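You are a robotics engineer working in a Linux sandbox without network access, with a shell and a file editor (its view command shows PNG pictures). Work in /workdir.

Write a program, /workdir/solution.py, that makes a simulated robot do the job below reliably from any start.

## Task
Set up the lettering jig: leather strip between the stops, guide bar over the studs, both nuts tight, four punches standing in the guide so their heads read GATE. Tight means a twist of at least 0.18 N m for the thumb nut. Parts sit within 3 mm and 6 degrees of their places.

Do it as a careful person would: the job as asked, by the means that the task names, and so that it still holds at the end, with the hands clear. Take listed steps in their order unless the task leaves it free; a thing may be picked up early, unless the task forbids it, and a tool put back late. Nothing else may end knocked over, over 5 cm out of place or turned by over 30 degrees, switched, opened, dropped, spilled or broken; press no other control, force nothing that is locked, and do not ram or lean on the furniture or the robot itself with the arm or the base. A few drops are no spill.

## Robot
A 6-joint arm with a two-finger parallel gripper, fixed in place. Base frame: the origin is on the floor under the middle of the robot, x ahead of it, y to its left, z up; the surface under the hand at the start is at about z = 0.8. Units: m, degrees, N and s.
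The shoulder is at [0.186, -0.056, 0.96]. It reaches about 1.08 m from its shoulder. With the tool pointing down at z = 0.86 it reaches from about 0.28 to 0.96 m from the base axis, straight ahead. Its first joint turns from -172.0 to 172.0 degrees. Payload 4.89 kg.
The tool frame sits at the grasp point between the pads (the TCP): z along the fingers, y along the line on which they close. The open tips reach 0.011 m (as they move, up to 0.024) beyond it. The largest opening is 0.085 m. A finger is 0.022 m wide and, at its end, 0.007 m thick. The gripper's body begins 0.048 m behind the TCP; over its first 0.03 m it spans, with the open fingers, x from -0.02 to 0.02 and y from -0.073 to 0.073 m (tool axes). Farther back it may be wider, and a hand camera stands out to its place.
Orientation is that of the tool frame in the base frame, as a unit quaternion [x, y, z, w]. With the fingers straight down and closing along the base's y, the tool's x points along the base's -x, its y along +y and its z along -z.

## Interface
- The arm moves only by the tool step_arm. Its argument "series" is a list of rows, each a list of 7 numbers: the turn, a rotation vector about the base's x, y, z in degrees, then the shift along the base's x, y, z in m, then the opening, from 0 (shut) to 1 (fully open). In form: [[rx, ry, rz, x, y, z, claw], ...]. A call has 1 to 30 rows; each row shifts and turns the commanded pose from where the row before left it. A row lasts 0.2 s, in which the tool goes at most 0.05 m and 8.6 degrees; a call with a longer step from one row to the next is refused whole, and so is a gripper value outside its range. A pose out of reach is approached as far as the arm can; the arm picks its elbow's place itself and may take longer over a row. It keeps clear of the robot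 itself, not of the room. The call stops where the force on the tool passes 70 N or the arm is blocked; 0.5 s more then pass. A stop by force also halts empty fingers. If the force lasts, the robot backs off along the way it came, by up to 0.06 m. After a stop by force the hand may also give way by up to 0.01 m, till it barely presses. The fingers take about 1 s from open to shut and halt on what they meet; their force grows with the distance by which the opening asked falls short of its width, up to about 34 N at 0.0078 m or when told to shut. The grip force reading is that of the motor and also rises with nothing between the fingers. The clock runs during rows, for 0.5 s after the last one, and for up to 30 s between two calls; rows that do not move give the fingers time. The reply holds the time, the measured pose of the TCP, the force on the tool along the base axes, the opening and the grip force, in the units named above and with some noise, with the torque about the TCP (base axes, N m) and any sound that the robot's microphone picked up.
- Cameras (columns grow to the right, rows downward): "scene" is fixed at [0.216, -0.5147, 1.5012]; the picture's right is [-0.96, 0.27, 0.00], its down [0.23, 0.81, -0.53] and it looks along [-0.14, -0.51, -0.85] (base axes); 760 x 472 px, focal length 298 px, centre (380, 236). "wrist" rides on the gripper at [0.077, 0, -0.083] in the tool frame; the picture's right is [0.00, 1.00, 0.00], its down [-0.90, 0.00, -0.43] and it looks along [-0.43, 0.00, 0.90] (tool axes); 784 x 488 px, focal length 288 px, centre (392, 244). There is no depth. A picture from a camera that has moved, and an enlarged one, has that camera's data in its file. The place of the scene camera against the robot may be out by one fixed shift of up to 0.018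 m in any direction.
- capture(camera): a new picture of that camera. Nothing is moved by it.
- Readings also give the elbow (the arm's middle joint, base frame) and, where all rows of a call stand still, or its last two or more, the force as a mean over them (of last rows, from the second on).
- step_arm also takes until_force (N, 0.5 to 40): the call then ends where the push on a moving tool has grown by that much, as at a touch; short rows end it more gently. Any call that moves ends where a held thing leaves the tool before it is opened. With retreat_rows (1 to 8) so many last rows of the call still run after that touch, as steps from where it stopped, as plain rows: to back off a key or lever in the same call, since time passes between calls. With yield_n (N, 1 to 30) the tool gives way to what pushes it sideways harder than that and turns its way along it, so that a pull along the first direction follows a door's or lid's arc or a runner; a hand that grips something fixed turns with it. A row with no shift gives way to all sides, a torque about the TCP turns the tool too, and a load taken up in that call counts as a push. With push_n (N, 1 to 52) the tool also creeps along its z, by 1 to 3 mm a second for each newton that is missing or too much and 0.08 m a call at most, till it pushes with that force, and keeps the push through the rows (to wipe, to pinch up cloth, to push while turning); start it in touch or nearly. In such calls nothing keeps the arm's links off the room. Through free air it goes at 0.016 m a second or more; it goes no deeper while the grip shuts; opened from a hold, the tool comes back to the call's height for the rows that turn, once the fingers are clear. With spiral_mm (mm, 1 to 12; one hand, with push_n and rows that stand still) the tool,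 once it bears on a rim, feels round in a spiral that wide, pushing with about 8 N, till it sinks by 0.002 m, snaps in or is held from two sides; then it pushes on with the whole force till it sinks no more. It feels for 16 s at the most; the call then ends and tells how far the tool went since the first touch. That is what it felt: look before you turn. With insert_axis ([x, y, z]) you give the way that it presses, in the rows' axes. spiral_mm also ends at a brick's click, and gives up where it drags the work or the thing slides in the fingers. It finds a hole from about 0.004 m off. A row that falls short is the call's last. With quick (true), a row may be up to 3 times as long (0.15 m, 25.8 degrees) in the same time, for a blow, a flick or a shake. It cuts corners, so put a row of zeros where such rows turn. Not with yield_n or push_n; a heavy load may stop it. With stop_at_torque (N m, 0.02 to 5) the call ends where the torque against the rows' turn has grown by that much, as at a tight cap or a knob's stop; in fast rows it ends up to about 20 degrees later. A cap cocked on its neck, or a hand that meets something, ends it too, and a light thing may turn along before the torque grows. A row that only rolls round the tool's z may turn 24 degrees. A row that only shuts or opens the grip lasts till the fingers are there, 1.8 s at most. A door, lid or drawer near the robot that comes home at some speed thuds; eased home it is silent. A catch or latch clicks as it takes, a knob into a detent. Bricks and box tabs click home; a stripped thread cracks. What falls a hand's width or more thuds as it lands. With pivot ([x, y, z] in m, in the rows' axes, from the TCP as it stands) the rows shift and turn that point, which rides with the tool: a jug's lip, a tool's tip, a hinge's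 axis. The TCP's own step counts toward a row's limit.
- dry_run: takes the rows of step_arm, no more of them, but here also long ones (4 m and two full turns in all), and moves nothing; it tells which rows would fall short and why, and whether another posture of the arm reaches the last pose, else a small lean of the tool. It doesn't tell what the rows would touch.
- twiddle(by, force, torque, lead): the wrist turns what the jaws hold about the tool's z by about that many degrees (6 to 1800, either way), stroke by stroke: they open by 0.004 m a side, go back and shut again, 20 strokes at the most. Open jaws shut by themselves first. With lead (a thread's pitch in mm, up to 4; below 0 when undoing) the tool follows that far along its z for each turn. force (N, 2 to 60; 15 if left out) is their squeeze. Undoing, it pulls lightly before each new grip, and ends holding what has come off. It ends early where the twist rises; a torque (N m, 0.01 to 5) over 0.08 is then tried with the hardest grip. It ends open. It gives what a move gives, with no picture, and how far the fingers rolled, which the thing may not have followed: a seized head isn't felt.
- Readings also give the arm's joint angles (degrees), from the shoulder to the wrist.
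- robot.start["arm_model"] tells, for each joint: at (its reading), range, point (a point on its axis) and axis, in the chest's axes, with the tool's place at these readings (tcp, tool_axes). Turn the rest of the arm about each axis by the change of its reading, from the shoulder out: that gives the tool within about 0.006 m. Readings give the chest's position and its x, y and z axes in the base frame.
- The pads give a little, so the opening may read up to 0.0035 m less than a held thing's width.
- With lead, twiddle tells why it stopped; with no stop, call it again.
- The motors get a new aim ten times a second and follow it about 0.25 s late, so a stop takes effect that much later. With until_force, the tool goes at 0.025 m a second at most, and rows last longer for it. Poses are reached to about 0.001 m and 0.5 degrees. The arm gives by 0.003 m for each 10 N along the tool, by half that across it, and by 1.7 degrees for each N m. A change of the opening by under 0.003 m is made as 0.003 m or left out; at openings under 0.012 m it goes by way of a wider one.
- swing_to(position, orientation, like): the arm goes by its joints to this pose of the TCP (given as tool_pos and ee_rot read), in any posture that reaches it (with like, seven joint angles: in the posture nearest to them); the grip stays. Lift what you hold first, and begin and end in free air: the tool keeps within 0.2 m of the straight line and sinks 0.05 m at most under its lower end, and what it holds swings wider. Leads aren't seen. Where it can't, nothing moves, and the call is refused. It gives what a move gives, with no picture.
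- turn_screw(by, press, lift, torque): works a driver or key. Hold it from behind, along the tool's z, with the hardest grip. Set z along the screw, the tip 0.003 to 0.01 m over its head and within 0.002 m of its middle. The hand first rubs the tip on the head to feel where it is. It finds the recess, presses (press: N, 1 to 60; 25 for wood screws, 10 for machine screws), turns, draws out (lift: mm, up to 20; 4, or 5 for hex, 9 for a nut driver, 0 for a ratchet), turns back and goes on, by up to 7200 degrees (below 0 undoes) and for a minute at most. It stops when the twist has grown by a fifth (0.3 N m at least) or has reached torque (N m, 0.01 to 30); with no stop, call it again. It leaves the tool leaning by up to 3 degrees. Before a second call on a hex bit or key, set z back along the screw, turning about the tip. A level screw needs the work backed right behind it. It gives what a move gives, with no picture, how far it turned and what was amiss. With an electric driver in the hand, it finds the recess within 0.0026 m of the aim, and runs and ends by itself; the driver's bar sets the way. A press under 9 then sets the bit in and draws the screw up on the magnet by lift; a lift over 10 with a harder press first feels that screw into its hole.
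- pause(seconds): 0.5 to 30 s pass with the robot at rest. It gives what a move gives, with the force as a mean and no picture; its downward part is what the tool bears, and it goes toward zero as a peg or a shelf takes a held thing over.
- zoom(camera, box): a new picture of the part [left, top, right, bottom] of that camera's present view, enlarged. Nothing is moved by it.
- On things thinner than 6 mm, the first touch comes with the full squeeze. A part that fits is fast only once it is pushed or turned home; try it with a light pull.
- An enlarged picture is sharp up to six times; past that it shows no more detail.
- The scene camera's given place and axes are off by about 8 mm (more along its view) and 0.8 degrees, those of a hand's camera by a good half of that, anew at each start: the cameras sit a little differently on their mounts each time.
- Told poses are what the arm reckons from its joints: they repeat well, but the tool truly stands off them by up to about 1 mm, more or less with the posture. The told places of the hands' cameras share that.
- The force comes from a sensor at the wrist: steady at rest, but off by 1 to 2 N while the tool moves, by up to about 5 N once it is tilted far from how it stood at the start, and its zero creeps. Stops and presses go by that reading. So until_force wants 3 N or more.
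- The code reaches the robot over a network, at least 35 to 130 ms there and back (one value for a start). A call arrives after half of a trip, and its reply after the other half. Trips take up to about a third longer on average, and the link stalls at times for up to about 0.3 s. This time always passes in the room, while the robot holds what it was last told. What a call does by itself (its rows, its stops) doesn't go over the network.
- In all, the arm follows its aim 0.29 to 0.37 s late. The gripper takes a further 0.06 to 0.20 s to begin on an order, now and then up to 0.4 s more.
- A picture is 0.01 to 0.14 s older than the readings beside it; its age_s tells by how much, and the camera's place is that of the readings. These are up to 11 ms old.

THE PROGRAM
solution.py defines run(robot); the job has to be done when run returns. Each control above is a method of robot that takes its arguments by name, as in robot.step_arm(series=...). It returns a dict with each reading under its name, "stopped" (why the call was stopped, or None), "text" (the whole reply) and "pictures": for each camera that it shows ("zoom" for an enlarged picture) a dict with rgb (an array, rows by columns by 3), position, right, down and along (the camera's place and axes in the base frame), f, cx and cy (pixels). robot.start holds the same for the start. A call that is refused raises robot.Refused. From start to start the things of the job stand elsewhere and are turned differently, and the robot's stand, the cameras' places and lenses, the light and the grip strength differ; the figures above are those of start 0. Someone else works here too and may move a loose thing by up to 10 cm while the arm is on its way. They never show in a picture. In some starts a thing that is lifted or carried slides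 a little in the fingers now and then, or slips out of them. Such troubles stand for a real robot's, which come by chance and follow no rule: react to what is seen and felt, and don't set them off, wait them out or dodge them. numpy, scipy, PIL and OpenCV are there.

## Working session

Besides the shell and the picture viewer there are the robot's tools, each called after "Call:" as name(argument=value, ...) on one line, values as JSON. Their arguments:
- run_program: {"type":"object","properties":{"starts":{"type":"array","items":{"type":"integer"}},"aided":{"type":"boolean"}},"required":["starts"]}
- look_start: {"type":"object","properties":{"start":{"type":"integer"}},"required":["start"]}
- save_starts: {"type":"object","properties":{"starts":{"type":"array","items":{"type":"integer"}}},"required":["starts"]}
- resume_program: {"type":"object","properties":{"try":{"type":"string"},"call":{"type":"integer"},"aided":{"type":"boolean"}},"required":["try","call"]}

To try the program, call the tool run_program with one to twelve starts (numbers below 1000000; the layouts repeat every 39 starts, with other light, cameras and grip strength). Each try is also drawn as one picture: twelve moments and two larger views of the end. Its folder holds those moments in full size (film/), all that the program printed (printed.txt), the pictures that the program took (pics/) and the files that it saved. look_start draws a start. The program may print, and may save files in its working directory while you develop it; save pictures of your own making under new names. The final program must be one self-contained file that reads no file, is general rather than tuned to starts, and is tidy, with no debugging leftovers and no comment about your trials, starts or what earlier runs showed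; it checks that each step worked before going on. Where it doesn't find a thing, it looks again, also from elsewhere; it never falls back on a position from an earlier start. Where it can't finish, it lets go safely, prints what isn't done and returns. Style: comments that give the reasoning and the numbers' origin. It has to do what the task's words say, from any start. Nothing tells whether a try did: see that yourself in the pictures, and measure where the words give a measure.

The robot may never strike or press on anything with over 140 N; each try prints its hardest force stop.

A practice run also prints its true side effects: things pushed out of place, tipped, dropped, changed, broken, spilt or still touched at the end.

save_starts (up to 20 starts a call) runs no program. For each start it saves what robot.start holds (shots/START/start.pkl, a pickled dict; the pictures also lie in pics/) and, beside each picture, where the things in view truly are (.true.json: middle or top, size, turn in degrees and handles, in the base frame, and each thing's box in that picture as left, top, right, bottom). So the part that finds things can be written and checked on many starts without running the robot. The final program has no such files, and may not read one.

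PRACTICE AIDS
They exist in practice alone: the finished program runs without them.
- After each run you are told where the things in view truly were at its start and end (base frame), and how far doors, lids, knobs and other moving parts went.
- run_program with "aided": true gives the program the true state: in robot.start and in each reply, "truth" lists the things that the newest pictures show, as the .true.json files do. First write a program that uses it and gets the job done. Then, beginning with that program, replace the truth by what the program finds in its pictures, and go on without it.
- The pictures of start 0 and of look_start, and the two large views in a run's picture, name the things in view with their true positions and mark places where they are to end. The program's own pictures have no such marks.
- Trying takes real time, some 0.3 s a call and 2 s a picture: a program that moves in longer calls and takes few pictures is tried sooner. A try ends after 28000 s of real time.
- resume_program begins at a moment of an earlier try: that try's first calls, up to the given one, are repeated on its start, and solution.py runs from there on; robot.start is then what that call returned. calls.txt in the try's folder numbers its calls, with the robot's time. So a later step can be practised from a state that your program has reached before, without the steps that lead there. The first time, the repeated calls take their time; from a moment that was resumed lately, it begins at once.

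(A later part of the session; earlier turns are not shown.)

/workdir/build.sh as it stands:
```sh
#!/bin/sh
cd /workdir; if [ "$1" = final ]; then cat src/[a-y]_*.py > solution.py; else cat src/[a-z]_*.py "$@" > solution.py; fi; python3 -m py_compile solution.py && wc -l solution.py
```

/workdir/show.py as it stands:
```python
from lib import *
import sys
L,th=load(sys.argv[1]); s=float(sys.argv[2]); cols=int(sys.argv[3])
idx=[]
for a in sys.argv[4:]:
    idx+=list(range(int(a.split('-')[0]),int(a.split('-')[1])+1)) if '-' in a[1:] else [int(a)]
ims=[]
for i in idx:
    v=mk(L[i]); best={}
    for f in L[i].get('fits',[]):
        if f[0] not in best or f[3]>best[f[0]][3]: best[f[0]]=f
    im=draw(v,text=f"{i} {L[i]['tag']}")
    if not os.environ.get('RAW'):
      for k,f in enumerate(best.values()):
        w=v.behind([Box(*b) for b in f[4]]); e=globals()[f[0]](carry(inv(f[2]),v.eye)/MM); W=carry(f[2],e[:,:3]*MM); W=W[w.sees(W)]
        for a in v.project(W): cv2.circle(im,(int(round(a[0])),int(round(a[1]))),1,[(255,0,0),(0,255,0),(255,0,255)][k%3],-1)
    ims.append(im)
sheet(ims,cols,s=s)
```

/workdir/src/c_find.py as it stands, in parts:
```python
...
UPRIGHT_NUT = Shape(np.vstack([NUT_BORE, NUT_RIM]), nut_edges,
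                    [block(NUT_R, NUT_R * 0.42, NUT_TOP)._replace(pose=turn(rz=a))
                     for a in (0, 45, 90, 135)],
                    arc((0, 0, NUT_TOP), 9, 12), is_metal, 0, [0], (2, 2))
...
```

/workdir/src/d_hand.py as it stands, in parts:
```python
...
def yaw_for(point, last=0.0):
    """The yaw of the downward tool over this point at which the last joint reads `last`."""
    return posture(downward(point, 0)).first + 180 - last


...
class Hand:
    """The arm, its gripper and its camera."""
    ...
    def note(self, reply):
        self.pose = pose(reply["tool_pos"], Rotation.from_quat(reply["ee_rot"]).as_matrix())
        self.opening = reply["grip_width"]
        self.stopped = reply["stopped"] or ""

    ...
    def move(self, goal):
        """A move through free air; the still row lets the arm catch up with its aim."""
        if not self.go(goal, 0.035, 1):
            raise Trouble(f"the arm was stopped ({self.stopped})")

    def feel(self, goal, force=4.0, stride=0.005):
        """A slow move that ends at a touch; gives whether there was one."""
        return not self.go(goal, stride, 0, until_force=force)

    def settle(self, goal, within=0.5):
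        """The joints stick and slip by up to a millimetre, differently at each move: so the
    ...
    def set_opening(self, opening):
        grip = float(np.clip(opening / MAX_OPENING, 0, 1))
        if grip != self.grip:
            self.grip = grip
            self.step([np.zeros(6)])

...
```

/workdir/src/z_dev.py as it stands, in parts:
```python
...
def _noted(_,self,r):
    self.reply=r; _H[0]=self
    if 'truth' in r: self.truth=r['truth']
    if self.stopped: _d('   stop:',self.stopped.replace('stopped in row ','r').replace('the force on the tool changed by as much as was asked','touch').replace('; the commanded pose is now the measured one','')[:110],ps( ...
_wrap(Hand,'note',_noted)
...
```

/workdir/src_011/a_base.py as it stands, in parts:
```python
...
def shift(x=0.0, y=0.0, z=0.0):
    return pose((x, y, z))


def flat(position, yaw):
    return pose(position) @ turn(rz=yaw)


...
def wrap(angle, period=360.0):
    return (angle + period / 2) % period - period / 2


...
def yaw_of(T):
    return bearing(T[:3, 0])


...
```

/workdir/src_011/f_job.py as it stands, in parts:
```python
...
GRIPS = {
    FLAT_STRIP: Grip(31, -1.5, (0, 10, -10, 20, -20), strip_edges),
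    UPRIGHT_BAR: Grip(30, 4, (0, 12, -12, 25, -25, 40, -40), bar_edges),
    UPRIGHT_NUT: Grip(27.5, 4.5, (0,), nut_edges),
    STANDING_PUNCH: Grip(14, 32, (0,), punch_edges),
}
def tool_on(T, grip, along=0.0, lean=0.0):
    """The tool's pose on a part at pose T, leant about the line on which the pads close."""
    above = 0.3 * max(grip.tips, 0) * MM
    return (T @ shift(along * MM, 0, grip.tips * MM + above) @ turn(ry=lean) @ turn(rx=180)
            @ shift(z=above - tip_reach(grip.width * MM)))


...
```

```bash
cd /workdir && grep -v "meas\|letter" runs/012_start40/dev.txt | cut -c1-200
```

```text
  17.7 mount [ 0.1  0.2 -0.  -0.1 -4.2 -1.5] 0.090
  33.7 == lay_strip strip
  48.8   took strip [ -0.2  -0.    0.    0.3  -0.  -23.4] w30.8 [-69.97  20.01 403.36] o43
  56.1   held 19 [ -0.2  -0.6  -0.   -0.    0.6 -23.6] [0.94] 0.94
  56.1   refit [19] jig_edges [ 0.   0.  -0.  -0.1 -0.   0. ] s0.92 197
  58.3   hover [ 0.2  0.1 -0.1  0.3 -0.1 -6.9]
  60.0    stop: r5: touch; the commanded pose now lies on the row's line, as far along as the tool got [537.5 -563.0 840.2 y169.0 t179.4] [-0.7, -0.2, 0.5] w30.8
  60.0   lowered True gap 1.7 [ 0.2  0.1 -0.1  0.4  0.2 -1.7]
  72.4   offset [0.99 1.44 0.02 2.23]
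  72.4 == lay_strip strip
  82.4   took strip [ -0.4  -0.2  -0.    0.   -0.  -23. ] w30.8 [-60.2  -49.06 179.34] o43
  87.9   held 24 [ -0.4  -2.4  -0.2  -0.9   0.4 -22.7] [0.95] 0.95
  87.9   refit [24] jig_edges [ 0.   0.   0.   0.  -0.1  0. ] s0.92 199
  89.0   hover [ 0.  -0.  -0.3 -0.5 -0.1 -7.5]
  90.9    stop: r5: touch; the commanded pose now lies on the row's line, as far along as the tool got [536.5 -562.7 838.4 y169.5 t177.5] [-0.3, 0.6, 1.1] w30.8
  90.9   lowered True gap 0.9 [ 0.  -0.  -0.3 -0.1  0.3 -0.9]
 103.5   offset [ 0.38 -0.19  0.44  0.53]
 103.5 == lay_bar bar
 117.9   took bar [  -0.    -0.  -180.    -0.4   -0.   -27.7] w30.0 [-49.73 -36.66 234.1 ] o42
 122.8   held 31 [ -0.2   0.3 180.   -0.4   0.6 -28.2] [0.95] 0.95
 122.8   refit [31] jig_edges [ 0.   0.  -0.  -0.1  0.   0. ] s0.67 83
 125.0   hover [  0.   -0.    0.1  -0.1   0.3 -37.2]
 130.1    stop: r21: touch; the commanded pose now lies on the row's line, as far along as the tool got [538.0 -563.2 847.1 y168.9 t179.8] [0.3, 0.2, -2.1] w30.0
 130.1   lowered True gap 0.0 [-0.1 -0.   0.1 -0.5  0.1 -0. ]
 142.5   offset [0.59 0.54 0.11 0.21]
 142.5 == start_nut first nut
 158.2   took first nut [  -0.    -0.3 -105.    -0.    -0.   -28.6] w26.0 [-74.37   0.54 329.42] o40
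 162.9   held 38 [   0.5   -0.1 -105.    -0.3    0.7  -28.4] [0.91] 0.91
 162.9   refit [38] jig_edges [ 0.   0.   0.  -0.2 -0.3  0. ] s0.92 127
 164.0   hover [ -0.2   0.    0.3  -0.4   0.2 -12.6]
 166.3    stop: r8: touch; the commanded pose now lies on the row's line, as far along as the tool got [465.3 -549.2 871.7 y114.7 t179.5] [-0.2, -0.5, 0.6] w26.0
 166.3   lowered True gap 0.3 [-0.1  0.   0.4 -0.1 -0.3 -0.3]
 174.5   offset [0.41 0.64 0.12 0.21]
 179.9   offset [0.47 7.39 0.   0.3 ]
 179.9 == run_down first nut
 179.9   offset [0.47 7.39 0.   0.3 ]
 242.5   twiddle [900.     0.27   1.  ] (False, 900.0) 6 [466.0 -549.2 871.4 y10.2 t179.2] 105.3
 303.7   twiddle [900.     0.27   1.  ] (False, 900.0) 6 [465.6 -549.1 869.6 y10.1 t179.4] 105.1
 340.5   twiddle [496.05   0.27   1.  ] (False, 496.0) 4 [465.3 -549.4 865.9 y54.5 t179.4] 60.5
 354.2   offset [0.26 0.32 0.   0.13]
 354.2 == start_nut second nut
 370.4   took second nut [  -0.3    0.3 -105.    -0.2   -0.   -29.7] w27.2 [-69.76   5.24 303.6 ] o40
 375.7   held 49 [  -0.6    0.1 -105.    -0.     0.6  -30. ] [0.89] 0.89
 375.7   refit [49] jig_edges [ 0.   0.  -0.  -0.2  0.1  0. ] s0.93 68
 377.9   hover [  0.4  -0.2   0.   -0.1   0.2 -13.2]
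 380.2    stop: r8: touch; the commanded pose now lies on the row's line, as far along as the tool got [611.2 -577.6 873.0 y123.9 t179.4] [-0.8, 0.4, -0.6] w26.0
 380.2   lowered True gap -0.1 [ 0.4 -0.2  0.   0.2 -0.1  0.1]
 388.2   offset [0.2  0.47 0.   0.13]
 393.4   offset [0.31 7.05 0.   0.43]
 393.4 == run_down second nut
 393.4   offset [0.31 7.05 0.   0.43]
 455.8   twiddle [900.     0.27   1.  ] (False, 900.0) 6 [611.0 -577.5 871.3 y19.1 t179.3] 104.7
 519.9   twiddle [900.     0.27   1.  ] (False, 900.0) 6 [611.0 -577.4 868.7 y19.2 t179.6] 104.7
 555.9    stop: it turns too hard, or the strokes slip, at about 0.24 N m [610.9 -577.6 865.4 y93.3 t179.7] [-0.9, -0.2, -0.4] w42.4
 555.9   twiddle [386.75   0.27   1.  ] (False, 246.0) 4 [610.9 -577.6 865.4 y93.3 t179.7] 30.7
 577.0    stop: the twist at the wrist rose to the torque asked for [611.1 -577.5 866.7 y164.1 t180.0] [-0.6, -0.1, -1.1] w42.4
 577.0   twiddle [140.75   0.27   1.  ] (True, 61.0) 2 [611.1 -577.5 866.7 y164.1 t180.0] -40.1
 583.9   offset [0.3  0.39 0.   0.13]
 589.0   offset [0.41 0.7  0.   0.38]
 589.0 == tighten nuts
 612.2    stop: the twist at the wrist rose to the torque asked for [610.3 -577.8 865.9 y-145.9 t179.9] [-0.9, -0.9, -1.2] w42.4
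 612.2   twiddle [600.     0.27   1.  ] (True, 41.0) 2 [610.3 -577.8 865.9 y-145.9 t179.9] -90.2
 634.6    stop: the twist at the wrist rose to the torque asked for [465.2 -548.8 865.7 y-177.7 t179.6] [-1.4, -0.2, -1.1] w40.5
 634.6   twiddle [600.     0.27   1.  ] (True, 0.0) 2 [465.2 -548.8 865.7 y-177.7 t179.6] -67.1
 669.1    stop: the twist at the wrist rose to the torque asked for [610.8 -577.5 865.7 y-145.8 t179.8] [-0.5, -0.3, -0.4] w42.4
 669.1   twiddle [600.     0.27   1.  ] (True, 41.0) 2 [610.8 -577.5 865.7 y-145.8 t179.8] -90.3
 702.1    stop: the twist at the wrist rose to the torque asked for [465.1 -548.9 865.5 y-177.4 t179.8] [-1.7, -0.3, -0.6] w40.5
 702.1   twiddle [600.     0.27   1.  ] (True, 0.0) 2 [465.1 -548.9 865.5 y-177.4 t179.8] -67.6
 709.0 == stand_punch G
 727.6   took G [ -0.1   0.2   0.    0.3  -0.  -57. ] w14.0 [-50.28 -32.74  33.43] o26
 733.3   held 68 [ -0.2   1.7   0.1  -1.1   0.3 -56.3] [0.73] 0.83
 733.3   refit [68] bar_edges [ 0.   0.   0.   0.4 -0.   0. ] s0.97 81
 738.7   hover [ -0.   -0.1   0.3   0.7   0.  -21.3]
 742.2    stop: r13: touch; the commanded pose now lies on the row's line, as far along as the tool got [578.2 -570.8 875.7 y167.9 t178.3] [0.4, -0.6, -0.6] w14.0
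 742.2   lowered True gap 0.9 [-0.   0.   0.2 -1.   0.4 -1. ]
 761.3   offset [0.45 0.52 0.01 0.19]
 761.3 == stand_punch A
 777.5   took A [  0.1  -0.2   0.    0.5  -0.  -56.8] w14.0 [-47.54 -30.06  51.98] o26
 783.8   held 77 [  0.1   0.7   0.   -0.6   0.1 -56.3] [0.87] 0.87
 783.8   refit [77] bar_edges [-0.   0.   0.   0.1  0.2  0. ] s0.97 80
 785.9   hover [  0.    0.1  -0.2   0.4   0.4 -20.8]
 789.3    stop: r13: touch; the commanded pose now lies on the row's line, as far along as the tool got [551.4 -566.0 875.8 y168.3 t179.2] [-0.2, -0.6, -0.5] w14.0
 789.3   lowered True gap 0.8 [-0.1  0.1 -0.1 -0.7  0.  -0.8]
 802.1   offset [0.18 0.5  0.01 0.16]
 806.5   offset [ 0.18 -0.03  0.14  0.16]
 806.5 == stand_punch T
 823.3   took T [ -0.2  -5.3  -0.    4.   -0.  -56.4] w14.0 [-49.39 -31.66  11.69] o26
 830.7   held 86 [ -0.2  -3.7   0.    3.4   0.4 -55.1] [0.81] 0.81
 830.7   refit [86] bar_edges [-0.  -0.   0.  -0.2 -0.4  0. ] s0.96 87
 831.7   hover [  0.2  -0.   -0.3  -1.1  -0.  -20.5]
 834.9    stop: r13: touch; the commanded pose now lies on the row's line, as far along as the tool got [525.0 -560.1 876.3 y168.5 t176.2] [-1.6, -0.4, 0.6] w14.0
 834.9   lowered True gap 2.4 [ 0.2 -0.  -0.3 -0.4  0.2 -2.4]
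 847.9   offset [0.28 0.59 0.01 0.1 ]
 847.9   offset [0.22 0.11 0.13 0.1 ]
 852.2   offset [0.87 0.9  0.1  0.24]
 852.2 == stand_punch E
 867.0   took E [  0.2  -5.1   0.    3.7  -0.  -57.4] w14.0 [-46.71 -29.19  29.25] o26
 873.7   held 95 [ -0.1  -3.8   0.1   2.5   0.5 -57.6] [0.86] 0.86
 873.7   refit [95] bar_edges [-0.  -0.   0.  -0.  -0.3  0. ] s0.95 52
 875.8   hover [ -0.1  -0.2   0.2  -1.2  -0.4 -21.2]
 877.7    stop: r7: touch; the commanded pose now lies on the row's line, as far along as the tool got [499.1 -554.6 891.3 y168.1 t175.8] [0.8, -1.0, -3.1] w14.0
 896.2    push: ow: [0.1799, -0.2167, 1.305] joints allow a turn about the tool's z of: [220.0, -120.0] the tool went since the first touch: [0.0015, -0.0003, -0.0007] chest position: [0.0001, 0.0, 0.
 896.2   lowered True gap -0.6 [ 0.3  2.8  1.3 -2.4  0.   0.7]
 909.6   offset [0.19 0.46 0.04 0.6 ]
 909.6   offset [ 0.12 -0.02  0.19  0.6 ]
 909.6   offset [0.79 0.79 0.04 0.93]
 913.9   offset [0.48 0.82 1.07 0.6 ]
 913.9 == DONE
```

View /workdir/runs/012_start40/film.png

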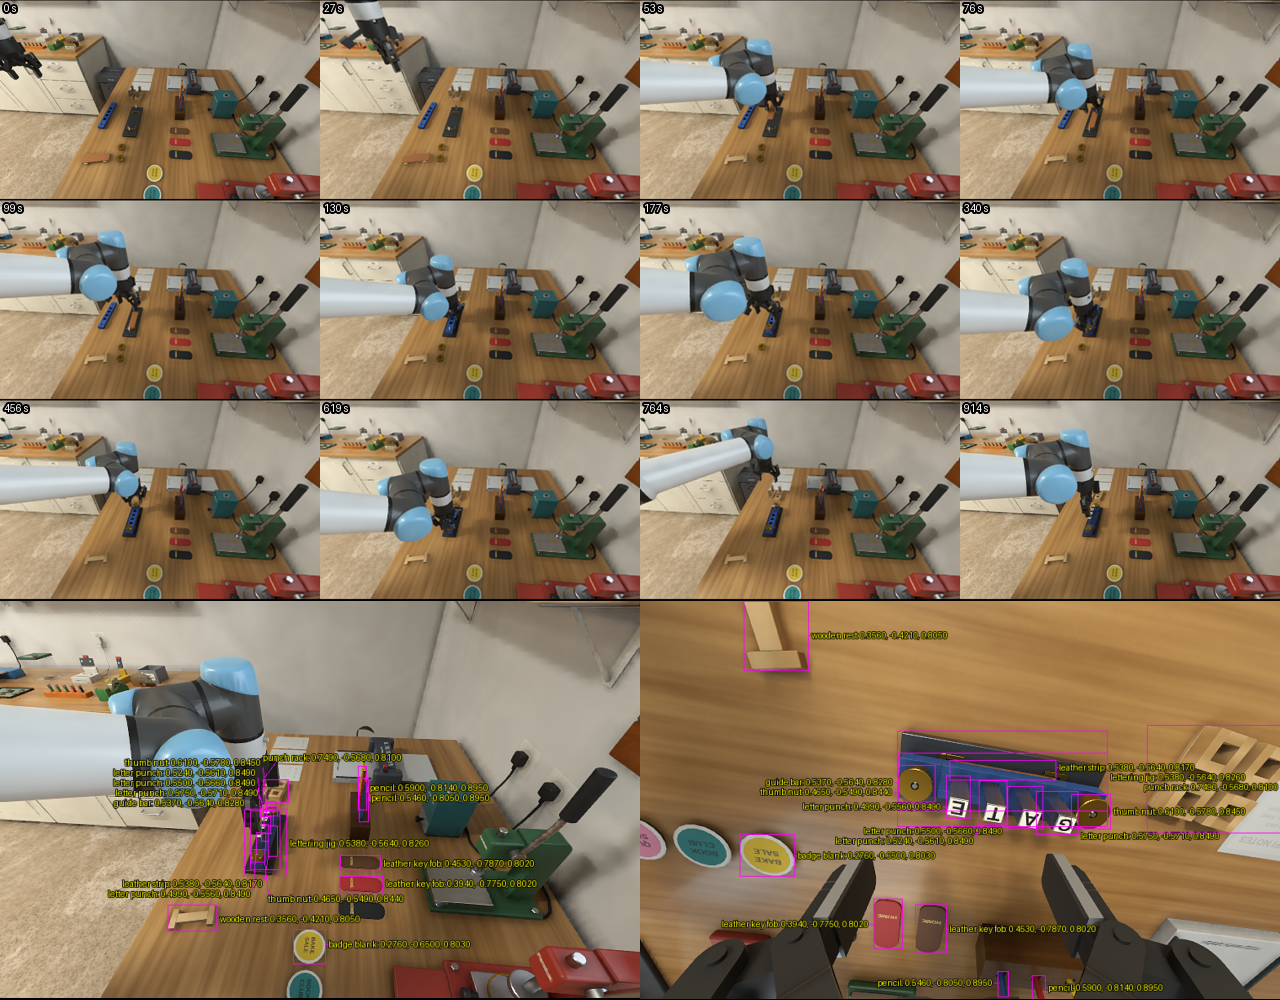

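```bash
cd /workdir && sed -i "s/.replace('; the commanded pose is now the measured one','')\[:110\]/.split('; the commanded')[0][:110]/" src/z_dev.py && cat > tr.sh <<'EOF'
#!/bin/sh
# tr.sh RUN FROM TO : trace between two clock times
d=$(ls -d /workdir/runs/$1* | head -1)
awk -v a=${2:-0} -v b=${3:-99999} '($1+0>=a && $1+0<=b) || $1+0==0' $d/dev.txt | sed 's/; the commanded pose now lies on the row.s line, as far along as the tool got//; s/  */ /g' | grep -v "${X:-zzzz}" | cut -c1-170
EOF
chmod +x tr.sh; X="meas\|letter\|offset\|hover\|stop: r.*touch" ./tr.sh 012_start41 0 740; ./tr.sh 012_start41 740 860; echo; X="meas\|letter\|offset\|hover\|stop: r.*touch\|took" ./tr.sh 012_start42
```

```text
 19.6 mount [-0.3 0.1 0.2 -3.1 1.3 2. ] 0.100
 43.8 == lay_strip strip
 61.1 took strip [ -0.3 -0.2 -0. 0.3 -0. -22.2] w30.8 [-55.5 34.38 388.57] o43
 68.9 held 26 [ -0.3 -0.2 -0.2 0.7 0.2 -21.3] [0.98] 0.98
 68.9 refit [26] jig_edges [ 0. 0. -0. 0.2 -0. 0. ] s0.93 200
 72.7 lowered True gap 2.4 [ 0.1 -0.1 -0.1 -0.4 -0.4 -2.4]
 85.7 == lay_bar bar
 100.7 took bar [ 0.2 -0.4 180. -0.6 -0. -29. ] w30.0 [-39.46 -37.15 287.03] o42
 105.7 held 33 [ 0.3 -0.3 179.7 -0.3 0.2 -28.3] [0.97] 0.97
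 105.7 refit [33] jig_edges [ 0. 0. -0.1 0.1 0. 0. ] s0.55 83
 105.7 !! recover <run_path>.Trouble: the jig is no longer where it was
 128.9 == lay_bar bar
 143.8 took bar [ 0.2 0.2 -180. 0.5 -0. -27.7] w30.0 [-39.48 -37.55 286.52] o42
 148.8 held 40 [ 0. 0.1 -180. 0.6 0.3 -30.9] [0.96] 0.96
 148.8 refit [40] jig_edges [ 0. 0. -0.1 -0.1 0.1 0. ] s0.82 83
 159.5 lowered True gap 0.6 [-0.3 -0.2 0.1 1. -0.3 -0.6]
 172.4 == start_nut first nut
 188.2 took first nut [ -0. -0.1 -120.4 0.4 -0. -28.9] w27.6 [-58.78 1.17 290.67] o40
 192.8 held 47 [ -0.2 -0.2 -120.4 0.1 -0.2 -29.2] [0.93] 0.93
 192.8 refit [47] jig_edges [ 0. 0. -0. 0.1 -0. 0. ] s0.84 126
 196.3 lowered True gap -0.1 [-0.5 -0. -0.1 0.1 -0.3 0.1]
 210.4 == run_down first nut
 275.5 twiddle [900. 0.27 1. ] (False, 900.0) 6 [578.6 -442.4 870.2 y23.2 t179.3] 105.1
 336.3 twiddle [900. 0.27 1. ] (False, 900.0) 6 [578.8 -442.6 865.3 y23.0 t179.6] 105.1
 350.0 twiddle [128.05 0.27 1. ] (False, 128.0) 2 [578.5 -442.2 867.4 y74.9 t179.7] 53.3
 364.0 == run_down first nut
 392.1 twiddle [277.82 0.27 1. ] (False, 278.0) 3 [578.4 -442.6 865.5 y105.6 t179.8] 22.6
 405.4 == start_nut second nut
 419.8 took second nut [ -0.3 -0.1 -120. -0. -0. -28.6] w26.0 [-55.18 4.7 147.09] o40
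 424.8 held 62 [ 0. -0.1 -120. -0.3 -0.1 -28.3] [0.93] 0.93
 424.8 refit [62] jig_edges [ 0. 0. -0.1 -0.1 0.2 0. ] s0.80 70
 432.9 lowered True gap -0.5 [-0.2 -0.4 0.1 0.4 0.2 0.5]
 446.7 == run_down second nut
 514.2 twiddle [900. 0.27 1. ] (False, 900.0) 6 [725.1 -425.0 870.5 y32.5 t179.8] 105.2
 574.5 twiddle [900. 0.27 1. ] (False, 900.0) 6 [725.5 -424.6 868.0 y32.9 t179.4] 104.9
 594.0 twiddle [225.72 0.27 1. ] (False, 226.0) 2 [725.2 -425.0 866.1 y-12.9 t180.0] 150.6
 610.7 == run_down second nut
 632.1 twiddle [138.84 0.27 1. ] (False, 139.0) 2 [725.4 -424.4 866.1 y73.9 t179.7] 63.8
 645.8 == tighten nuts
 667.8 stop: the twist at the wrist rose to the torque asked for [725.7 -424.9 866.6 y-173.2 t179.6] [0.5, -0.2, 0.2] w41.6
 667.8 twiddle [600. 0.27 1. ] (True, 8.0) 2 [725.7 -424.9 866.6 y-173.2 t179.6] -49.2
 689.1 stop: the twist at the wrist rose to the torque asked for [577.9 -442.4 865.9 y-167.0 t179.7] [-0.1, -0.2, -0.1] w40.5
 689.1 twiddle [600. 0.27 1. ] (True, 8.0) 2 [577.9 -442.4 865.9 y-167.0 t179.7] -64.9
 718.4 stop: the twist at the wrist rose to the torque asked for [725.9 -425.0 866.2 y-172.3 t179.9] [0.0, -0.4, 0.4] w42.4
 718.4 twiddle [600. 0.27 1. ] (True, 20.0) 2 [725.9 -425.0 866.2 y-172.3 t179.9] -50.0
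 751.7 stop: the twist at the wrist rose to the torque asked for [578.8 -442.0 866.5 y-171.3 t179.7] [0.2, 0.3, -0.2] w41.2
 751.7 twiddle [600. 0.27 1. ] (True, 8.0) 2 [578.8 -442.0 866.5 y-171.3 t179.7] -60.5
 758.9 meas [79, 80] JIG OK [651.8 -433.7 799.8 y6.7 t0.0] s0.92 366 d0.1
 758.9 == stand_punch G
 763.2 meas [81, 82] UPRIGHT_BAR OK [651.0 -434.4 818.6 y6.4 t0.6] s0.96 557 d0.3
 768.5 meas [83, 84] STANDING_PUNCH OK [809.2 -338.6 805.6 y-157.4 t0.0] s0.99 96 d1.1
 768.5 letter G -157
 779.6 took G [ -0.4 -0.3 -0. -0.2 -0. -57.1] w14.1 [-33.7 -56.34 91.26] o26
 785.5 held 85 [ -0.6 1.2 0.1 -0.6 0.1 -57.7] [0.84] 0.84
 785.5 refit [85] bar_edges [0. 0. 0. 0. 0.4 0. ] s0.98 78
 788.8 hover [ 0. -0.1 -0.3 0.6 0.4 -21. ]
 792.3 stop: r13: touch [690.3 -429.3 877.9 y-173.3 t179.1] [0.7, -0.1, 0.3] w14.1
 792.3 lowered True gap 1.5 [ 0. -0.2 -0.3 -0. 0.2 -1.5]
 801.2 meas [86, 87] JIG OK [651.7 -433.8 799.7 y6.6 t0.0] s0.92 360 d0.1
 806.7 meas [88, 89] STANDING_PUNCH OK [689.3 -429.7 819.2 y-173.7 t0.0] s0.99 96 d0.6
 806.7 letter G -174
 812.0 meas [90, 91] UPRIGHT_BAR OK [651.0 -434.4 818.5 y6.4 t0.5] s0.94 500 d0.3
 812.0 offset [0.59 0.67 0.15 0.47]
 812.0 == stand_punch A
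 817.6 meas [92, 93] STANDING_PUNCH OK [790.7 -294.2 806.3 y-157.3 t0.0] s0.99 96 d1.1
 817.6 letter A -157
 829.3 took A [ -0.2 -0.2 -0. 0.6 -0. -57.1] w14.1 [-31.73 -54.41 125.4 ] o26
 830.6 stop: r4: the held thing left the tool [790.6 -294.0 948.7 y-157.4 t179.7] [-0.1, -0.2, -0.6] w0.0
 830.6 !! recover <run_path>.Trouble: it slipped out of the fingers
 838.9 meas [94, 95] JIG OK [651.8 -433.5 799.9 y6.7 t0.0] s0.90 373 d0.4
 843.4 meas [96, 97] STANDING_PUNCH OK [689.1 -429.5 819.9 y-173.7 t0.0] s0.99 96 d0.3
 843.4 letter G -174
 848.7 meas [98, 99] UPRIGHT_BAR OK [650.8 -434.2 818.7 y6.4 t0.5] s0.95 513 d0.3
 848.7 offset [0.55 1.2 0.16 0.52]
 848.7 search A
 851.9 meas [101] STANDING_PUNCH OK [853.6 -320.4 805.0 y23.2 t0.0] s0.99 48 d0.3
 851.9 letter T -157
 851.9 meas [102] STANDING_PUNCH NO [703.4 -420.4 805.0 y6.9 t0.0] s0.41 48 d2.0
 851.9 meas [103] STANDING_PUNCH NO [777.6 -287.3 805.0 y24.5 t0.0] s0.68 48 d0.8
 851.9 meas [104] STANDING_PUNCH NO [815.8 -274.5 805.0 y24.1 t0.0] s0.70 48 d1.4
 855.9 meas [106] STANDING_PUNCH NO [609.8 -406.9 805.0 y6.6 t0.0] s0.88 48 d0.5
 855.9 meas [107] STANDING_PUNCH NO [692.7 -447.0 805.0 y6.0 t0.0] s0.00 0 d0.0
 855.9 meas [108] STANDING_PUNCH NO [478.7 -322.0 805.0 y0.2 t0.0] s0.49 48 d1.3
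 855.9 meas [109] STANDING_PUNCH NO [479.1 -283.3 805.0 y0.3 t0.0] s0.47 48 d2.1
 855.9 meas [110] STANDING_PUNCH NO [696.7 -404.9 805.0 y6.7 t0.0] s0.59 48 d1.2

 18.6 mount [ 0. 0.3 -0.3 -2.1 -1.2 3.8] 0.084
 42.4 == lay_strip strip
 65.9 held 21 [ 0.1 -0.8 0.1 -0.4 0. -22.9] [0.98] 0.98
 65.9 refit [21] jig_edges [ 0. 0. -0. -0.2 0.1 0. ] s0.66 199
 68.9 lowered True gap 0.7 [ 0.4 0.2 -0.1 -0.3 0.2 -0.7]
 82.3 == lay_bar bar
 101.8 held 28 [ -0.3 -0.8 179.9 -0.5 0.1 -28.5] [0.96] 0.96
 101.8 refit [28] jig_edges [ 0. 0. -0.1 0.1 -0.1 0. ] s0.82 81
 109.0 lowered True gap 0.9 [-0.1 -0.1 -0. 0.1 -0.1 -0.9]
 122.1 == start_nut first nut
 143.6 held 35 [ 0.3 -0.3 -89.9 -0.4 0.6 -28.9] [0.96] 0.96
 143.6 refit [35] jig_edges [ 0. 0. -0. 0.1 0.2 0. ] s0.87 113
 148.8 stop: r5: it sank and bears again, or is held from two sides [274.1 -701.1 871.9 y96.3 t179.5] [0.3, -0.1, -0.5] w25.9
 148.8 lowered True gap -0.0 [ 0.3 -0. 0.1 0.2 -0.2 0. ]
 162.9 == run_down first nut
 227.8 twiddle [900. 0.27 1. ] (False, 900.0) 6 [273.7 -701.0 869.9 y-8.8 t179.1] 105.2
 287.0 twiddle [900. 0.27 1. ] (False, 900.0) 6 [273.5 -701.3 868.1 y-8.7 t179.5] 105.2
 313.3 twiddle [256.67 0.27 1. ] (False, 257.0) 3 [274.1 -701.0 866.4 y94.9 t179.8] 1.5
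 326.6 == start_nut second nut
 346.1 held 46 [ 0.1 -0.1 -90. -0.1 0.7 -29.2] [0.92] 0.92
 346.1 refit [46] jig_edges [ 0. 0. 0. 0. -0.2 0. ] s0.89 76
 353.0 lowered True gap 0.2 [-0.2 0.1 0. 0.4 -0.1 -0.2]
 366.8 == run_down second nut
 431.0 twiddle [900. 0.27 1. ] (False, 900.0) 6 [418.8 -732.9 870.0 y1.6 t179.9] 105.1
 490.4 twiddle [900. 0.27 1. ] (False, 900.0) 6 [419.1 -732.7 867.7 y1.8 t179.1] 104.7
 505.9 == run_down second nut
 538.7 twiddle [316.13 0.27 1. ] (False, 316.0) 3 [418.9 -733.0 866.0 y45.8 t179.4] 61.1
 553.1 == tighten nuts
 582.3 stop: the twist at the wrist rose to the torque asked for [419.1 -732.9 865.9 y100.7 t180.0] [0.7, -0.5, 0.0] w39.1
 582.3 twiddle [600. 0.27 1. ] (True, 117.0) 3 [419.1 -732.9 865.9 y100.7 t180.0] 6.0
 608.9 stop: the twist at the wrist rose to the torque asked for [274.5 -701.3 866.4 y59.2 t179.8] [0.9, -0.1, -0.7] w42.5
 608.9 twiddle [600. 0.27 1. ] (True, 141.0) 3 [274.5 -701.3 866.4 y59.2 t179.8] 37.4
 634.9 stop: the twist at the wrist rose to the torque asked for [418.7 -732.9 865.6 y-178.6 t180.0] [0.8, -0.2, -0.5] w41.3
 634.9 twiddle [600. 0.27 1. ] (True, 0.0) 2 [418.7 -732.9 865.6 y-178.6 t180.0] -74.7
 664.6 stop: the twist at the wrist rose to the torque asked for [273.9 -700.7 866.4 y144.8 t179.8] [0.7, -0.1, 0.1] w42.5
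 664.6 twiddle [600. 0.27 1. ] (True, 20.0) 2 [273.9 -700.7 866.4 y144.8 t179.8] -48.4
 671.3 == stand_punch G
 695.3 held 69 [ 0. 0.7 -0. -2.1 0. -57.9] [0.88] 0.88
 695.3 refit [69] bar_edges [ 0. 0. -0. 0.2 -0.1 0. ] s0.98 77
 703.3 lowered True gap 0.3 [-0. -0.1 0.2 -0.7 -0.5 -0.4]
 723.1 == stand_punch A
 745.2 held 78 [ -0.1 0.6 -0. -0.6 -0.3 -57.3] [0.89] 0.89
 745.2 refit [78] bar_edges [ 0. 0. -0. 0.1 -0.1 0. ] s0.98 81
 753.4 lowered True gap -0.3 [ 0.4 -0.8 -0.4 -0.4 0.2 0.3]
 772.0 == stand_punch T
 793.5 held 87 [ 0.3 1.4 0. -0.1 0.2 -55.5] [0.85] 0.85
 793.5 refit [87] bar_edges [-0. 0. -0. 0.2 0.1 0. ] s0.98 78
 797.8 lowered True gap 3.6 [-0.2 -0. -0.1 0.1 -0.4 -3.6]
 815.0 == stand_punch E
 836.5 held 96 [ 0.1 1.1 0. -0.5 -0. -56. ] [0.91] 0.91
 836.5 refit [96] bar_edges [-0. 0. -0. 0.1 0. -0. ] s0.94 54
 843.3 lowered True gap 1.8 [ 0.1 0.1 0.3 -0.3 -0.4 -1.8]
 860.6 == DONE
```

```bash
cd /workdir && RAW=1 python3 show.py 012_start41 0.6 3 92 100 103 104 105 111
```

```text
(no output)
```

View /workdir/v/a.png

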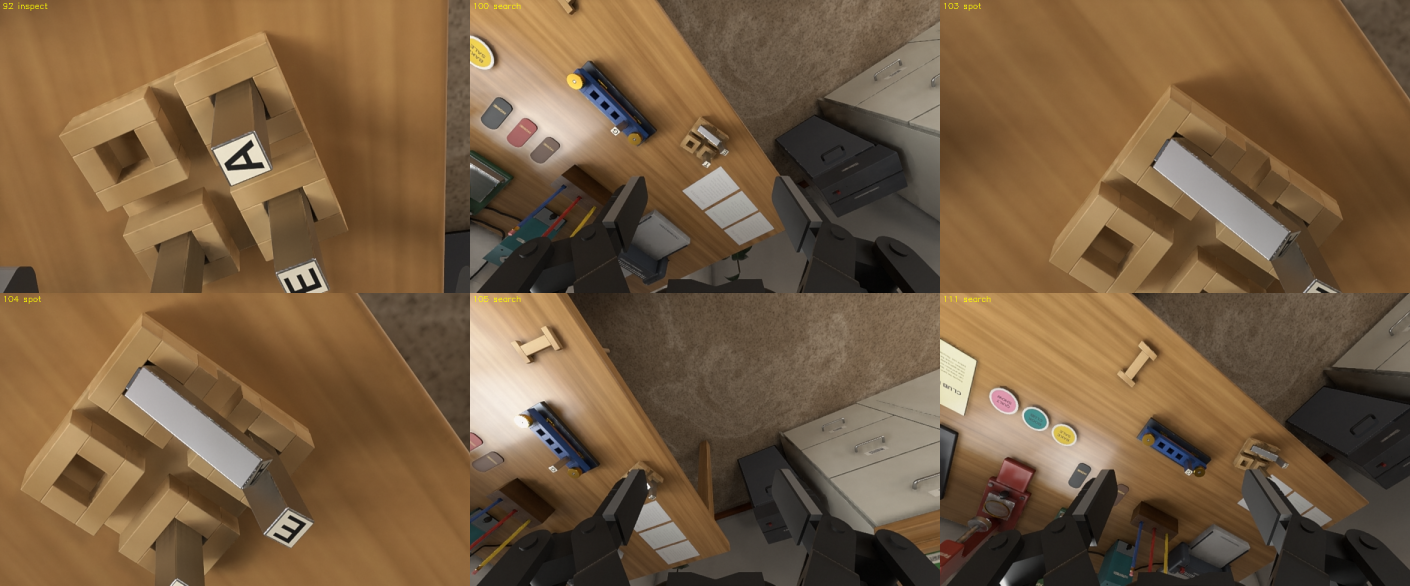

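```bash
cd /workdir && awk '$2>700 && $2<710' runs/012_start40/calls.txt; cat > x_tight.py <<'EOF'

def run(robot):
    import types
    st=dict(robot.start); st['pictures']=robot.capture(camera='wrist')['pictures']; 
    class R:
        start=st
        def __getattr__(s,k): return getattr(robot,k)
    h=Hand(R())
    h.set_opening(0.042)
    for p in ((0.4652,-0.5490),(0.6108,-0.5776)):
        h.move(shift(z=0.93-h.aim[2,3])@h.aim)
        mid=np.array([*p,0.837]); tool=tool_on(flat(mid,yaw_for(mid)),GRIPS[UPRIGHT_NUT])
        h.move(shift(z=0.06)@tool); h.feel(tool); h.settle(tool,0.3); h.set_opening(0)
        for sgn,n in ((-1,8),(1,14)):
            out=[]
            for k in range(n):
                r=robot.step_arm(series=[[0,0,sgn*1.0,0,0,0,0],[0]*7,[0]*7]); h.note(r)
                out.append('%.1f:%.2f'%(wrap(yaw_of(h.pose)-yaw_of(tool)),r['moment'][2]))
            print(sgn,' '.join(out))
        h.aim=h.pose; h.set_opening(0.042)
EOF
./build.sh x_tight.py
```

```text
245 702.1 s twiddle
246 703.4 s step_arm
247 705.1 s step_arm
248 706.4 s step_arm
249 706.5 s zoom
250 709.0 s step_arm
251 709.0 s zoom
1578 solution.py
```

Call:
resume_program(try="012_start40", call=246)

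```text
start 40: the program ran to its end; ended at 785 s after 60 calls; force stops 0; side effects: none; picture: runs/013_start40/film.png
truly, at the start (base frame, m): lettering jig middle [0.537, -0.564, 0.826], turned 169.0 degrees; leather strip middle [0.356, -0.421, 0.812], turned -90.0 degrees; guide bar middle [0.597, -0.426, 0.809], turned -13.0 degrees; letter punch middle [0.719, -0.584, 0.835], turned 162.0 degrees; letter punch middle [0.733, -0.538, 0.835], turned 162.0 degrees; letter punch middle [0.764, -0.598, 0.835], turned 162.0 degrees; letter punch middle [0.779, -0.552, 0.835], turned 162.0 degrees; thumb nut middle [0.393, -0.518, 0.808], turned 2.0 degrees; thumb nut middle [0.344, -0.518, 0.808], turned -15.0 degrees
truly, at the end (base frame, m): lettering jig middle [0.538, -0.564, 0.826], turned 169.0 degrees; leather strip middle [0.538, -0.564, 0.817], turned -11.0 degrees; guide bar middle [0.537, -0.563, 0.828], turned -12.0 degrees; letter punch middle [0.719, -0.584, 0.835], turned 162.0 degrees; letter punch middle [0.733, -0.538, 0.835], turned 162.0 degrees; letter punch middle [0.764, -0.598, 0.835], turned 162.0 degrees; letter punch middle [0.779, -0.552, 0.835], turned 162.0 degrees; thumb nut middle [0.61, -0.578, 0.845], turned 17.0 degrees; thumb nut middle [0.465, -0.549, 0.844], turned -107.0 degrees; punch rack middle [0.749, -0.568, 0.81], turned 162.0 degrees; pencil middle [0.546, -0.805, 0.895], turned -11.0 degrees; pencil middle [0.59, -0.814, 0.895], turned -11.0 degrees; pencil stand middle [0.59, -0.814, 0.825], turned 169.0 degrees; pencil middle [0.634, -0.822, 0.895], turned -11.0 degrees; laminating pouch middle [0.856, -0.601, 0.8], turned 169.0 degrees; leather key fob middle [0.453, -0.787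, 0.802], turned 169.0 degrees
-1 -0.9:0.08 -1.7:0.09 -2.8:0.07 -3.9:0.09 -4.7:0.07 -5.8:0.07 -7.0:0.07 -8.0:-0.02
1 -7.5:-0.25 -6.7:-0.19 -5.5:-0.28 -4.4:-0.22 -3.8:-0.17 -2.4:-0.23 -1.6:-0.13 -0.4:-0.18 0.5:-0.11 1.6:-0.15 2.8:-0.18 3.7:-0.11 4.5:-0.16 5.6:-0.10
-1 -0.4:0.28 -1.2:0.37 -2.1:0.38 -3.2:0.43 -4.2:0.34 -5.2:0.36 -6.4:0.34 -7.4:0.29
1 -6.7:0.02 -5.8:0.03 -4.6:0.06 -3.7:0.08 -2.8:0.13 -1.9:0.13 -0.8:-0.02 -0.2:-0.07 1.0:-0.17 1.8:-0.13 2.8:-0.16 3.8:-0.16 4.8:-0.15 5.9:-0.14
```

```bash
cd /workdir && cat > x_tight.py <<'EOF'

def run(robot):
    st=dict(robot.start); st['pictures']=robot.capture(camera='wrist')['pictures']; 
    class R:
        start=st
        def __getattr__(s,k): return getattr(robot,k)
    h=Hand(R())
    h.set_opening(0.042)
    def mz(): return robot.pause(seconds=1.0)['moment'][2]
    def tr(p):
        t=robot.capture(camera='wrist')['truth']
        n=[x for x in t if 'nut' in str(x) and np.hypot(x['middle'][0]-p[0],x['middle'][1]-p[1])<.01]
        return n[0] if n else {}
    for p in ((0.4652,-0.5490),(0.6108,-0.5776)):
        h.move(shift(z=0.93-h.aim[2,3])@h.aim)
        mid=np.array([*p,0.837]); tool=tool_on(flat(mid,yaw_for(mid)),GRIPS[UPRIGHT_NUT])
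        h.move(shift(z=0.06)@tool); h.feel(tool); h.settle(tool,0.3); print('zero',mz(),mz(),mz(),tr(p)); h.set_opening(0); print('shut',mz(),mz())
        for sgn,n in ((-1,6),(1,12)):
            out=[]
            for k in range(n):
                r=robot.step_arm(series=[[0,0,sgn*3.0,0,0,0,0],[0]*7,[0]*7]); h.note(r)
                out.append('%.1f:%.2f'%(wrap(yaw_of(h.pose)-yaw_of(tool)),r['moment'][2])+('(%s)'%tr(p).get('turn') if k%3==2 else ''))
            print(sgn,' '.join(out))
        h.aim=h.pose; h.set_opening(0.042); print('zero',mz(),mz())
EOF
./build.sh x_tight.py; head -c 600 shots/0/pics/*wrist*.true.json
```

```text
1582 solution.py
{"time_s": 0.0, "things": [{"name": "lettering jig", "centre": [0.377, -0.684, 0.826], "size": [0.19, 0.064, 0.053], "yaw": -2.0, "tilt": 0, "foot_top_z": [0.8, 0.853], "box": [417, 406, 459, 488]}, {"name": "leather strip", "centre": [0.154, -0.602, 0.812], "size": [0.105, 0.031, 0.004], "yaw": -76.0, "tilt": 0, "foot_top_z": [0.81, 0.814], "box": [461, 349, 507, 371]}, {"name": "guide bar", "centre": [0.401, -0.559, 0.809], "size": [0.18, 0.03, 0.018], "yaw": -161.0, "tilt": 0, "foot_top_z": [0.8, 0.818], "box": [480, 415, 515, 479]}, {"name": "letter punch", "centre": [0.515, -0.699, 0.835]
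```

```bash
cd /workdir && sed -i "s/x\['middle'\]/x['centre']/g; s/.get('turn')/.get('yaw')/; s/t=robot.capture(camera='wrist')\['truth'\]/t=robot.capture(camera='wrist')['truth']; t=t['things'] if isinstance(t,dict) else t/" x_tight.py && ./build.sh x_tight.py
```

```text
1582 solution.py
```

Call:
resume_program(try="012_start40", call=246, aided=true)

```text
start 40: the program ran to its end; ended at 798 s after 80 calls; force stops 0; side effects: none; picture: runs/014_start40/film.png
truly, at the start (base frame, m): lettering jig middle [0.537, -0.564, 0.826], turned 169.0 degrees; leather strip middle [0.356, -0.421, 0.812], turned -90.0 degrees; guide bar middle [0.597, -0.426, 0.809], turned -13.0 degrees; letter punch middle [0.719, -0.584, 0.835], turned 162.0 degrees; letter punch middle [0.733, -0.538, 0.835], turned 162.0 degrees; letter punch middle [0.764, -0.598, 0.835], turned 162.0 degrees; letter punch middle [0.779, -0.552, 0.835], turned 162.0 degrees; thumb nut middle [0.393, -0.518, 0.808], turned 2.0 degrees; thumb nut middle [0.344, -0.518, 0.808], turned -15.0 degrees
truly, at the end (base frame, m): lettering jig middle [0.538, -0.564, 0.826], turned 169.0 degrees; leather strip middle [0.538, -0.564, 0.817], turned -11.0 degrees; guide bar middle [0.537, -0.563, 0.828], turned -11.0 degrees; letter punch middle [0.733, -0.538, 0.835], turned 162.0 degrees; thumb nut middle [0.61, -0.578, 0.845], turned 28.0 degrees; thumb nut middle [0.465, -0.549, 0.844], turned -107.0 degrees; punch rack middle [0.749, -0.568, 0.81], turned 162.0 degrees; pencil middle [0.546, -0.805, 0.895], turned -11.0 degrees; pencil middle [0.59, -0.814, 0.895], turned -11.0 degrees; pencil stand middle [0.59, -0.814, 0.825], turned 169.0 degrees; pencil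 middle [0.634, -0.822, 0.895], turned -11.0 degrees; laminating pouch middle [0.856, -0.601, 0.8], turned 169.0 degrees; leather key fob middle [0.453, -0.787, 0.802], turned 169.0 degrees; leather key fob middle [0.394, -0.775, 0.802], turned 169.0 degrees; wooden rest middle [0.356, -0.421, 0.805], turned -90.0 degrees; leather key fob middle [0.335, -0.764, 0.802], turned 169.0 degrees
zero -0.01 -0.01 -0.01 {'name': 'thumb nut', 'centre': [0.465, -0.549, 0.844], 'size': [0.028, 0.028, 0.016], 'yaw': -109.0, 'tilt': 0, 'foot_top_z': [0.836, 0.852]}
shut -0.01 0.01
-1 -2.9:0.08 -6.1:0.06 -9.1:0.01(-109.0) -11.9:-0.04 -15.1:-0.12 -18.2:-0.13(-109.0)
1 -15.7:-0.31 -12.8:-0.33 -9.5:-0.30(-108.0) -6.6:-0.28 -3.6:-0.22 -0.5:-0.18(-108.0) 2.6:-0.19 5.7:-0.15 8.7:-0.03(-107.0) 11.8:-0.04 15.1:0.05 17.8:0.03(-107.0)
zero -0.02 -0.02
zero -0.02 -0.01 -0.01 {'name': 'thumb nut', 'centre': [0.61, -0.578, 0.845], 'size': [0.028, 0.028, 0.016], 'yaw': 12.0, 'tilt': 0, 'foot_top_z': [0.837, 0.853]}
shut 0.09 0.05
-1 -2.5:0.39 -5.6:0.33 -8.7:0.28(12.0) -11.5:0.24 -14.8:0.21 -17.7:0.19(12.0)
1 -15.4:-0.05 -12.2:-0.02 -9.1:-0.03(12.0) -6.0:0.03 -3.1:0.12 -0.4:-0.05(12.0) 2.6:-0.11 5.5:-0.14 8.5:-0.13(20.0) 11.5:-0.04 14.6:-0.12 17.6:-0.09(28.0)
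zero -0.02 -0.03
```

```bash
cd /workdir && python3 - <<'EOF'
s=open('x_tight.py').read()
s=s[:s.index("    for p in (")]+'''    for p,ny in (((0.6108,-0.5776),12),((0.4652,-0.5490),-109)):
        h.move(shift(z=0.93-h.aim[2,3])@h.aim)
        mid=np.array([*p,0.837]); y=yaw_for(mid); y-=wrap(y-ny-22.5,45); tool=tool_on(flat(mid,y),GRIPS[UPRIGHT_NUT])
        h.move(shift(z=0.06)@tool); h.feel(tool); h.settle(tool,0.3); h.set_opening(0); print('shut',mz(),h.opening)
        for sgn,n,lim in ((3,6,9),(10,8,9),(-10,12,.2),(-2,14,.42),(2,8,9),(-2,14,.42)):
            out=[]
            for k in range(n):
                r=robot.step_arm(series=[[0,0,sgn,0,0,0,0],[0]*7,[0]*7]); h.note(r)
                out.append('%.0f:%.2f/%.1f'%(wrap(yaw_of(h.pose)-yaw_of(tool)),r['moment'][2],h.opening*1e3)+(r.get('sound') or ''))
                if r['moment'][2]>lim or (r['moment'][2]>0.2 and h.opening>0.0268): break
            print(sgn,' '.join(out),tr(p).get('yaw')-ny)
        h.aim=h.pose; h.set_opening(0.042)
'''
open('x_tight.py','w').write(s)
EOF
./build.sh x_tight.py
```

```text
1583 solution.py
```

Call:
resume_program(try="012_start40", call=246, aided=true)

```text
start 40: the program ran to its end; ended at 838 s after 112 calls; force stops 0; side effects: none; picture: runs/015_start40/film.png
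truly, at the start (base frame, m): lettering jig middle [0.537, -0.564, 0.826], turned 169.0 degrees; leather strip middle [0.356, -0.421, 0.812], turned -90.0 degrees; guide bar middle [0.597, -0.426, 0.809], turned -13.0 degrees; letter punch middle [0.719, -0.584, 0.835], turned 162.0 degrees; letter punch middle [0.733, -0.538, 0.835], turned 162.0 degrees; letter punch middle [0.764, -0.598, 0.835], turned 162.0 degrees; letter punch middle [0.779, -0.552, 0.835], turned 162.0 degrees; thumb nut middle [0.393, -0.518, 0.808], turned 2.0 degrees; thumb nut middle [0.344, -0.518, 0.808], turned -15.0 degrees
truly, at the end (base frame, m): lettering jig middle [0.538, -0.564, 0.826], turned 169.0 degrees; leather strip middle [0.538, -0.564, 0.817], turned -11.0 degrees; guide bar middle [0.537, -0.564, 0.828], turned -12.0 degrees; letter punch middle [0.719, -0.584, 0.835], turned 162.0 degrees; letter punch middle [0.764, -0.598, 0.835], turned 162.0 degrees; letter punch middle [0.779, -0.552, 0.835], turned 162.0 degrees; thumb nut middle [0.61, -0.578, 0.845], turned 12.0 degrees; thumb nut middle [0.465, -0.549, 0.844], turned -105.0 degrees; wooden rest middle [0.356, -0.421, 0.805], turned -90.0 degrees; badge blank middle [0.276, -0.65, 0.803], turned 169.0 degrees; leather key fob middle [0.394, -0.775, 0.802], turned 169.0 degrees; leather key fob middle [0.453, -0.787, 0.802], turned 169.0 degrees; leather key fob middle [0.335, -0.764, 0.802], turned 169.0 degrees; pencil middle [0.546, -0.805, 0.895], turned -11.0 degrees; badge blank middle [0.207, -0.637, 0.803], turned 169.0 degrees; punch rack middle [0.749, -0.568, 0.81], turned 162.0 degrees
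shut 0.0 0.026
3 3:-0.17/26.0 6:-0.13/26.0 8:-0.13/26.0 12:-0.08/26.0 15:-0.12/26.0 18:-0.12/26.0 17.0
10 28:-0.10/26.0 38:-0.18/26.0 48:-0.12/26.0 58:-0.12/26.0 68:-0.17/26.0 78:-0.09/26.0 88:-0.13/26.0 98:-0.11/26.0 97.0
-10 88:0.05/26.0 78:0.04/26.0 68:0.11/26.0 58:0.14/26.0 48:0.15/26.0 38:0.14/26.0 29:0.13/26.0 19:0.17/26.0 9:0.22/26.0 9.0
-2 6:0.23/26.0 5:0.21/26.0 2:0.24/26.0 0:0.16/26.0 -1:0.30/26.0 -3:0.43/26.5 0.0
2 -2:0.10/26.0 -0:-0.13/26.0 2:-0.12/26.0 4:-0.13/26.0 6:-0.10/26.0 8:-0.12/26.0 10:-0.12/26.0 12:-0.14/26.0 11.0
-2 10:0.16/26.0 8:0.13/26.0 6:0.14/26.0 4:0.13/26.0 3:0.19/26.0 0:0.20/26.0 -1:0.33/26.0 -3:0.39/26.5 -5:0.37/26.7 -7:0.30/26.7 -9:0.27/27.2 0.0
shut -0.05 0.026
3 2:-0.33/26.0 5:-0.34/26.5 9:-0.35/26.7 11:-0.27/27.2 14:-0.33/27.6 18:-0.20/27.6 2.0
10 28:-0.10/28.0 38:0.02/27.2 47:-0.25/26.0 57:-0.31/27.2 68:-0.16/28.0 78:-0.09/27.6 88:0.09/26.7 97:-0.37/26.5 3.0
-10 89:0.38/26.5 3.0
-2 87:0.31/26.7 85:0.30/27.2 3.0
2 86:0.00/26.7 88:0.12/26.7 90:0.08/26.5 92:-0.10/26.0 93:-0.19/26.0 95:-0.37/26.0 97:-0.36/26.5 99:-0.32/26.7 4.0
-2 98:-0.14/26.5 96:-0.05/26.0 95:0.18/26.0 93:0.38/26.0 91:0.38/26.5 89:0.31/26.7 87:0.32/26.7 85:0.29/27.2 4.0
```

```bash
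cd /workdir && python3 - <<'EOF'
s=open('x_tight.py').read()
s=s[:s.index("    for p in (") if "    for p in (" in s else s.index("    for p,ny in")]+'''    P={2:(0.6108,-0.5776),1:(0.4652,-0.5490)}; NY={2:12,1:-109}; A={1:0,2:0}
    def stroke(k,total,step):
        p=P[k]; sg=np.sign(total); out=[]; done=0; stop=False
        while abs(done)<abs(total)-1 and not stop:
            h.move(shift(z=0.92-h.aim[2,3])@h.aim)
            mid=np.array([*p,0.837+A[k]/360*1.1e-3]); y=yaw_for(mid,sg*120); y-=wrap(y-NY[k]-A[k]-22.5,45); tool=tool_on(flat(mid,y),GRIPS[UPRIGHT_NUT])
            h.move(shift(z=0.05)@tool); h.move(tool); h.settle(tool,0.3); h.set_opening(0); a=0
            while abs(a)<240 and abs(done+a)<abs(total)-1:
                r=robot.step_arm(series=[[0,0,sg*step/3,0,0,sg*step/3/360*1.1e-3,0]]*3+[[0]*7]); h.note(r); a+=sg*step
                out.append('%.0f:%.2f'%(A[k]+a,r['moment'][2])+('*' if h.opening>0.0263 else '')+(r.get('sound') or ''))
                if h.opening>0.0263 and abs(r['moment'][2])>0.25: stop=True; break
            t=tr(p); A[k]+=a+wrap(t['yaw']-NY[k]-A[k]-a); done+=a
            h.aim=h.pose; h.set_opening(0.042)
        print(k,' '.join(out),'=>',A[k],t['foot_top_z'])
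    stroke(2,480,30); stroke(1,360,20); stroke(2,-900,20); stroke(1,-700,10); stroke(1,30,3); stroke(2,30,3)
'''
open('x_tight.py','w').write(s)
EOF
./build.sh x_tight.py
```

```text
1586 solution.py
```

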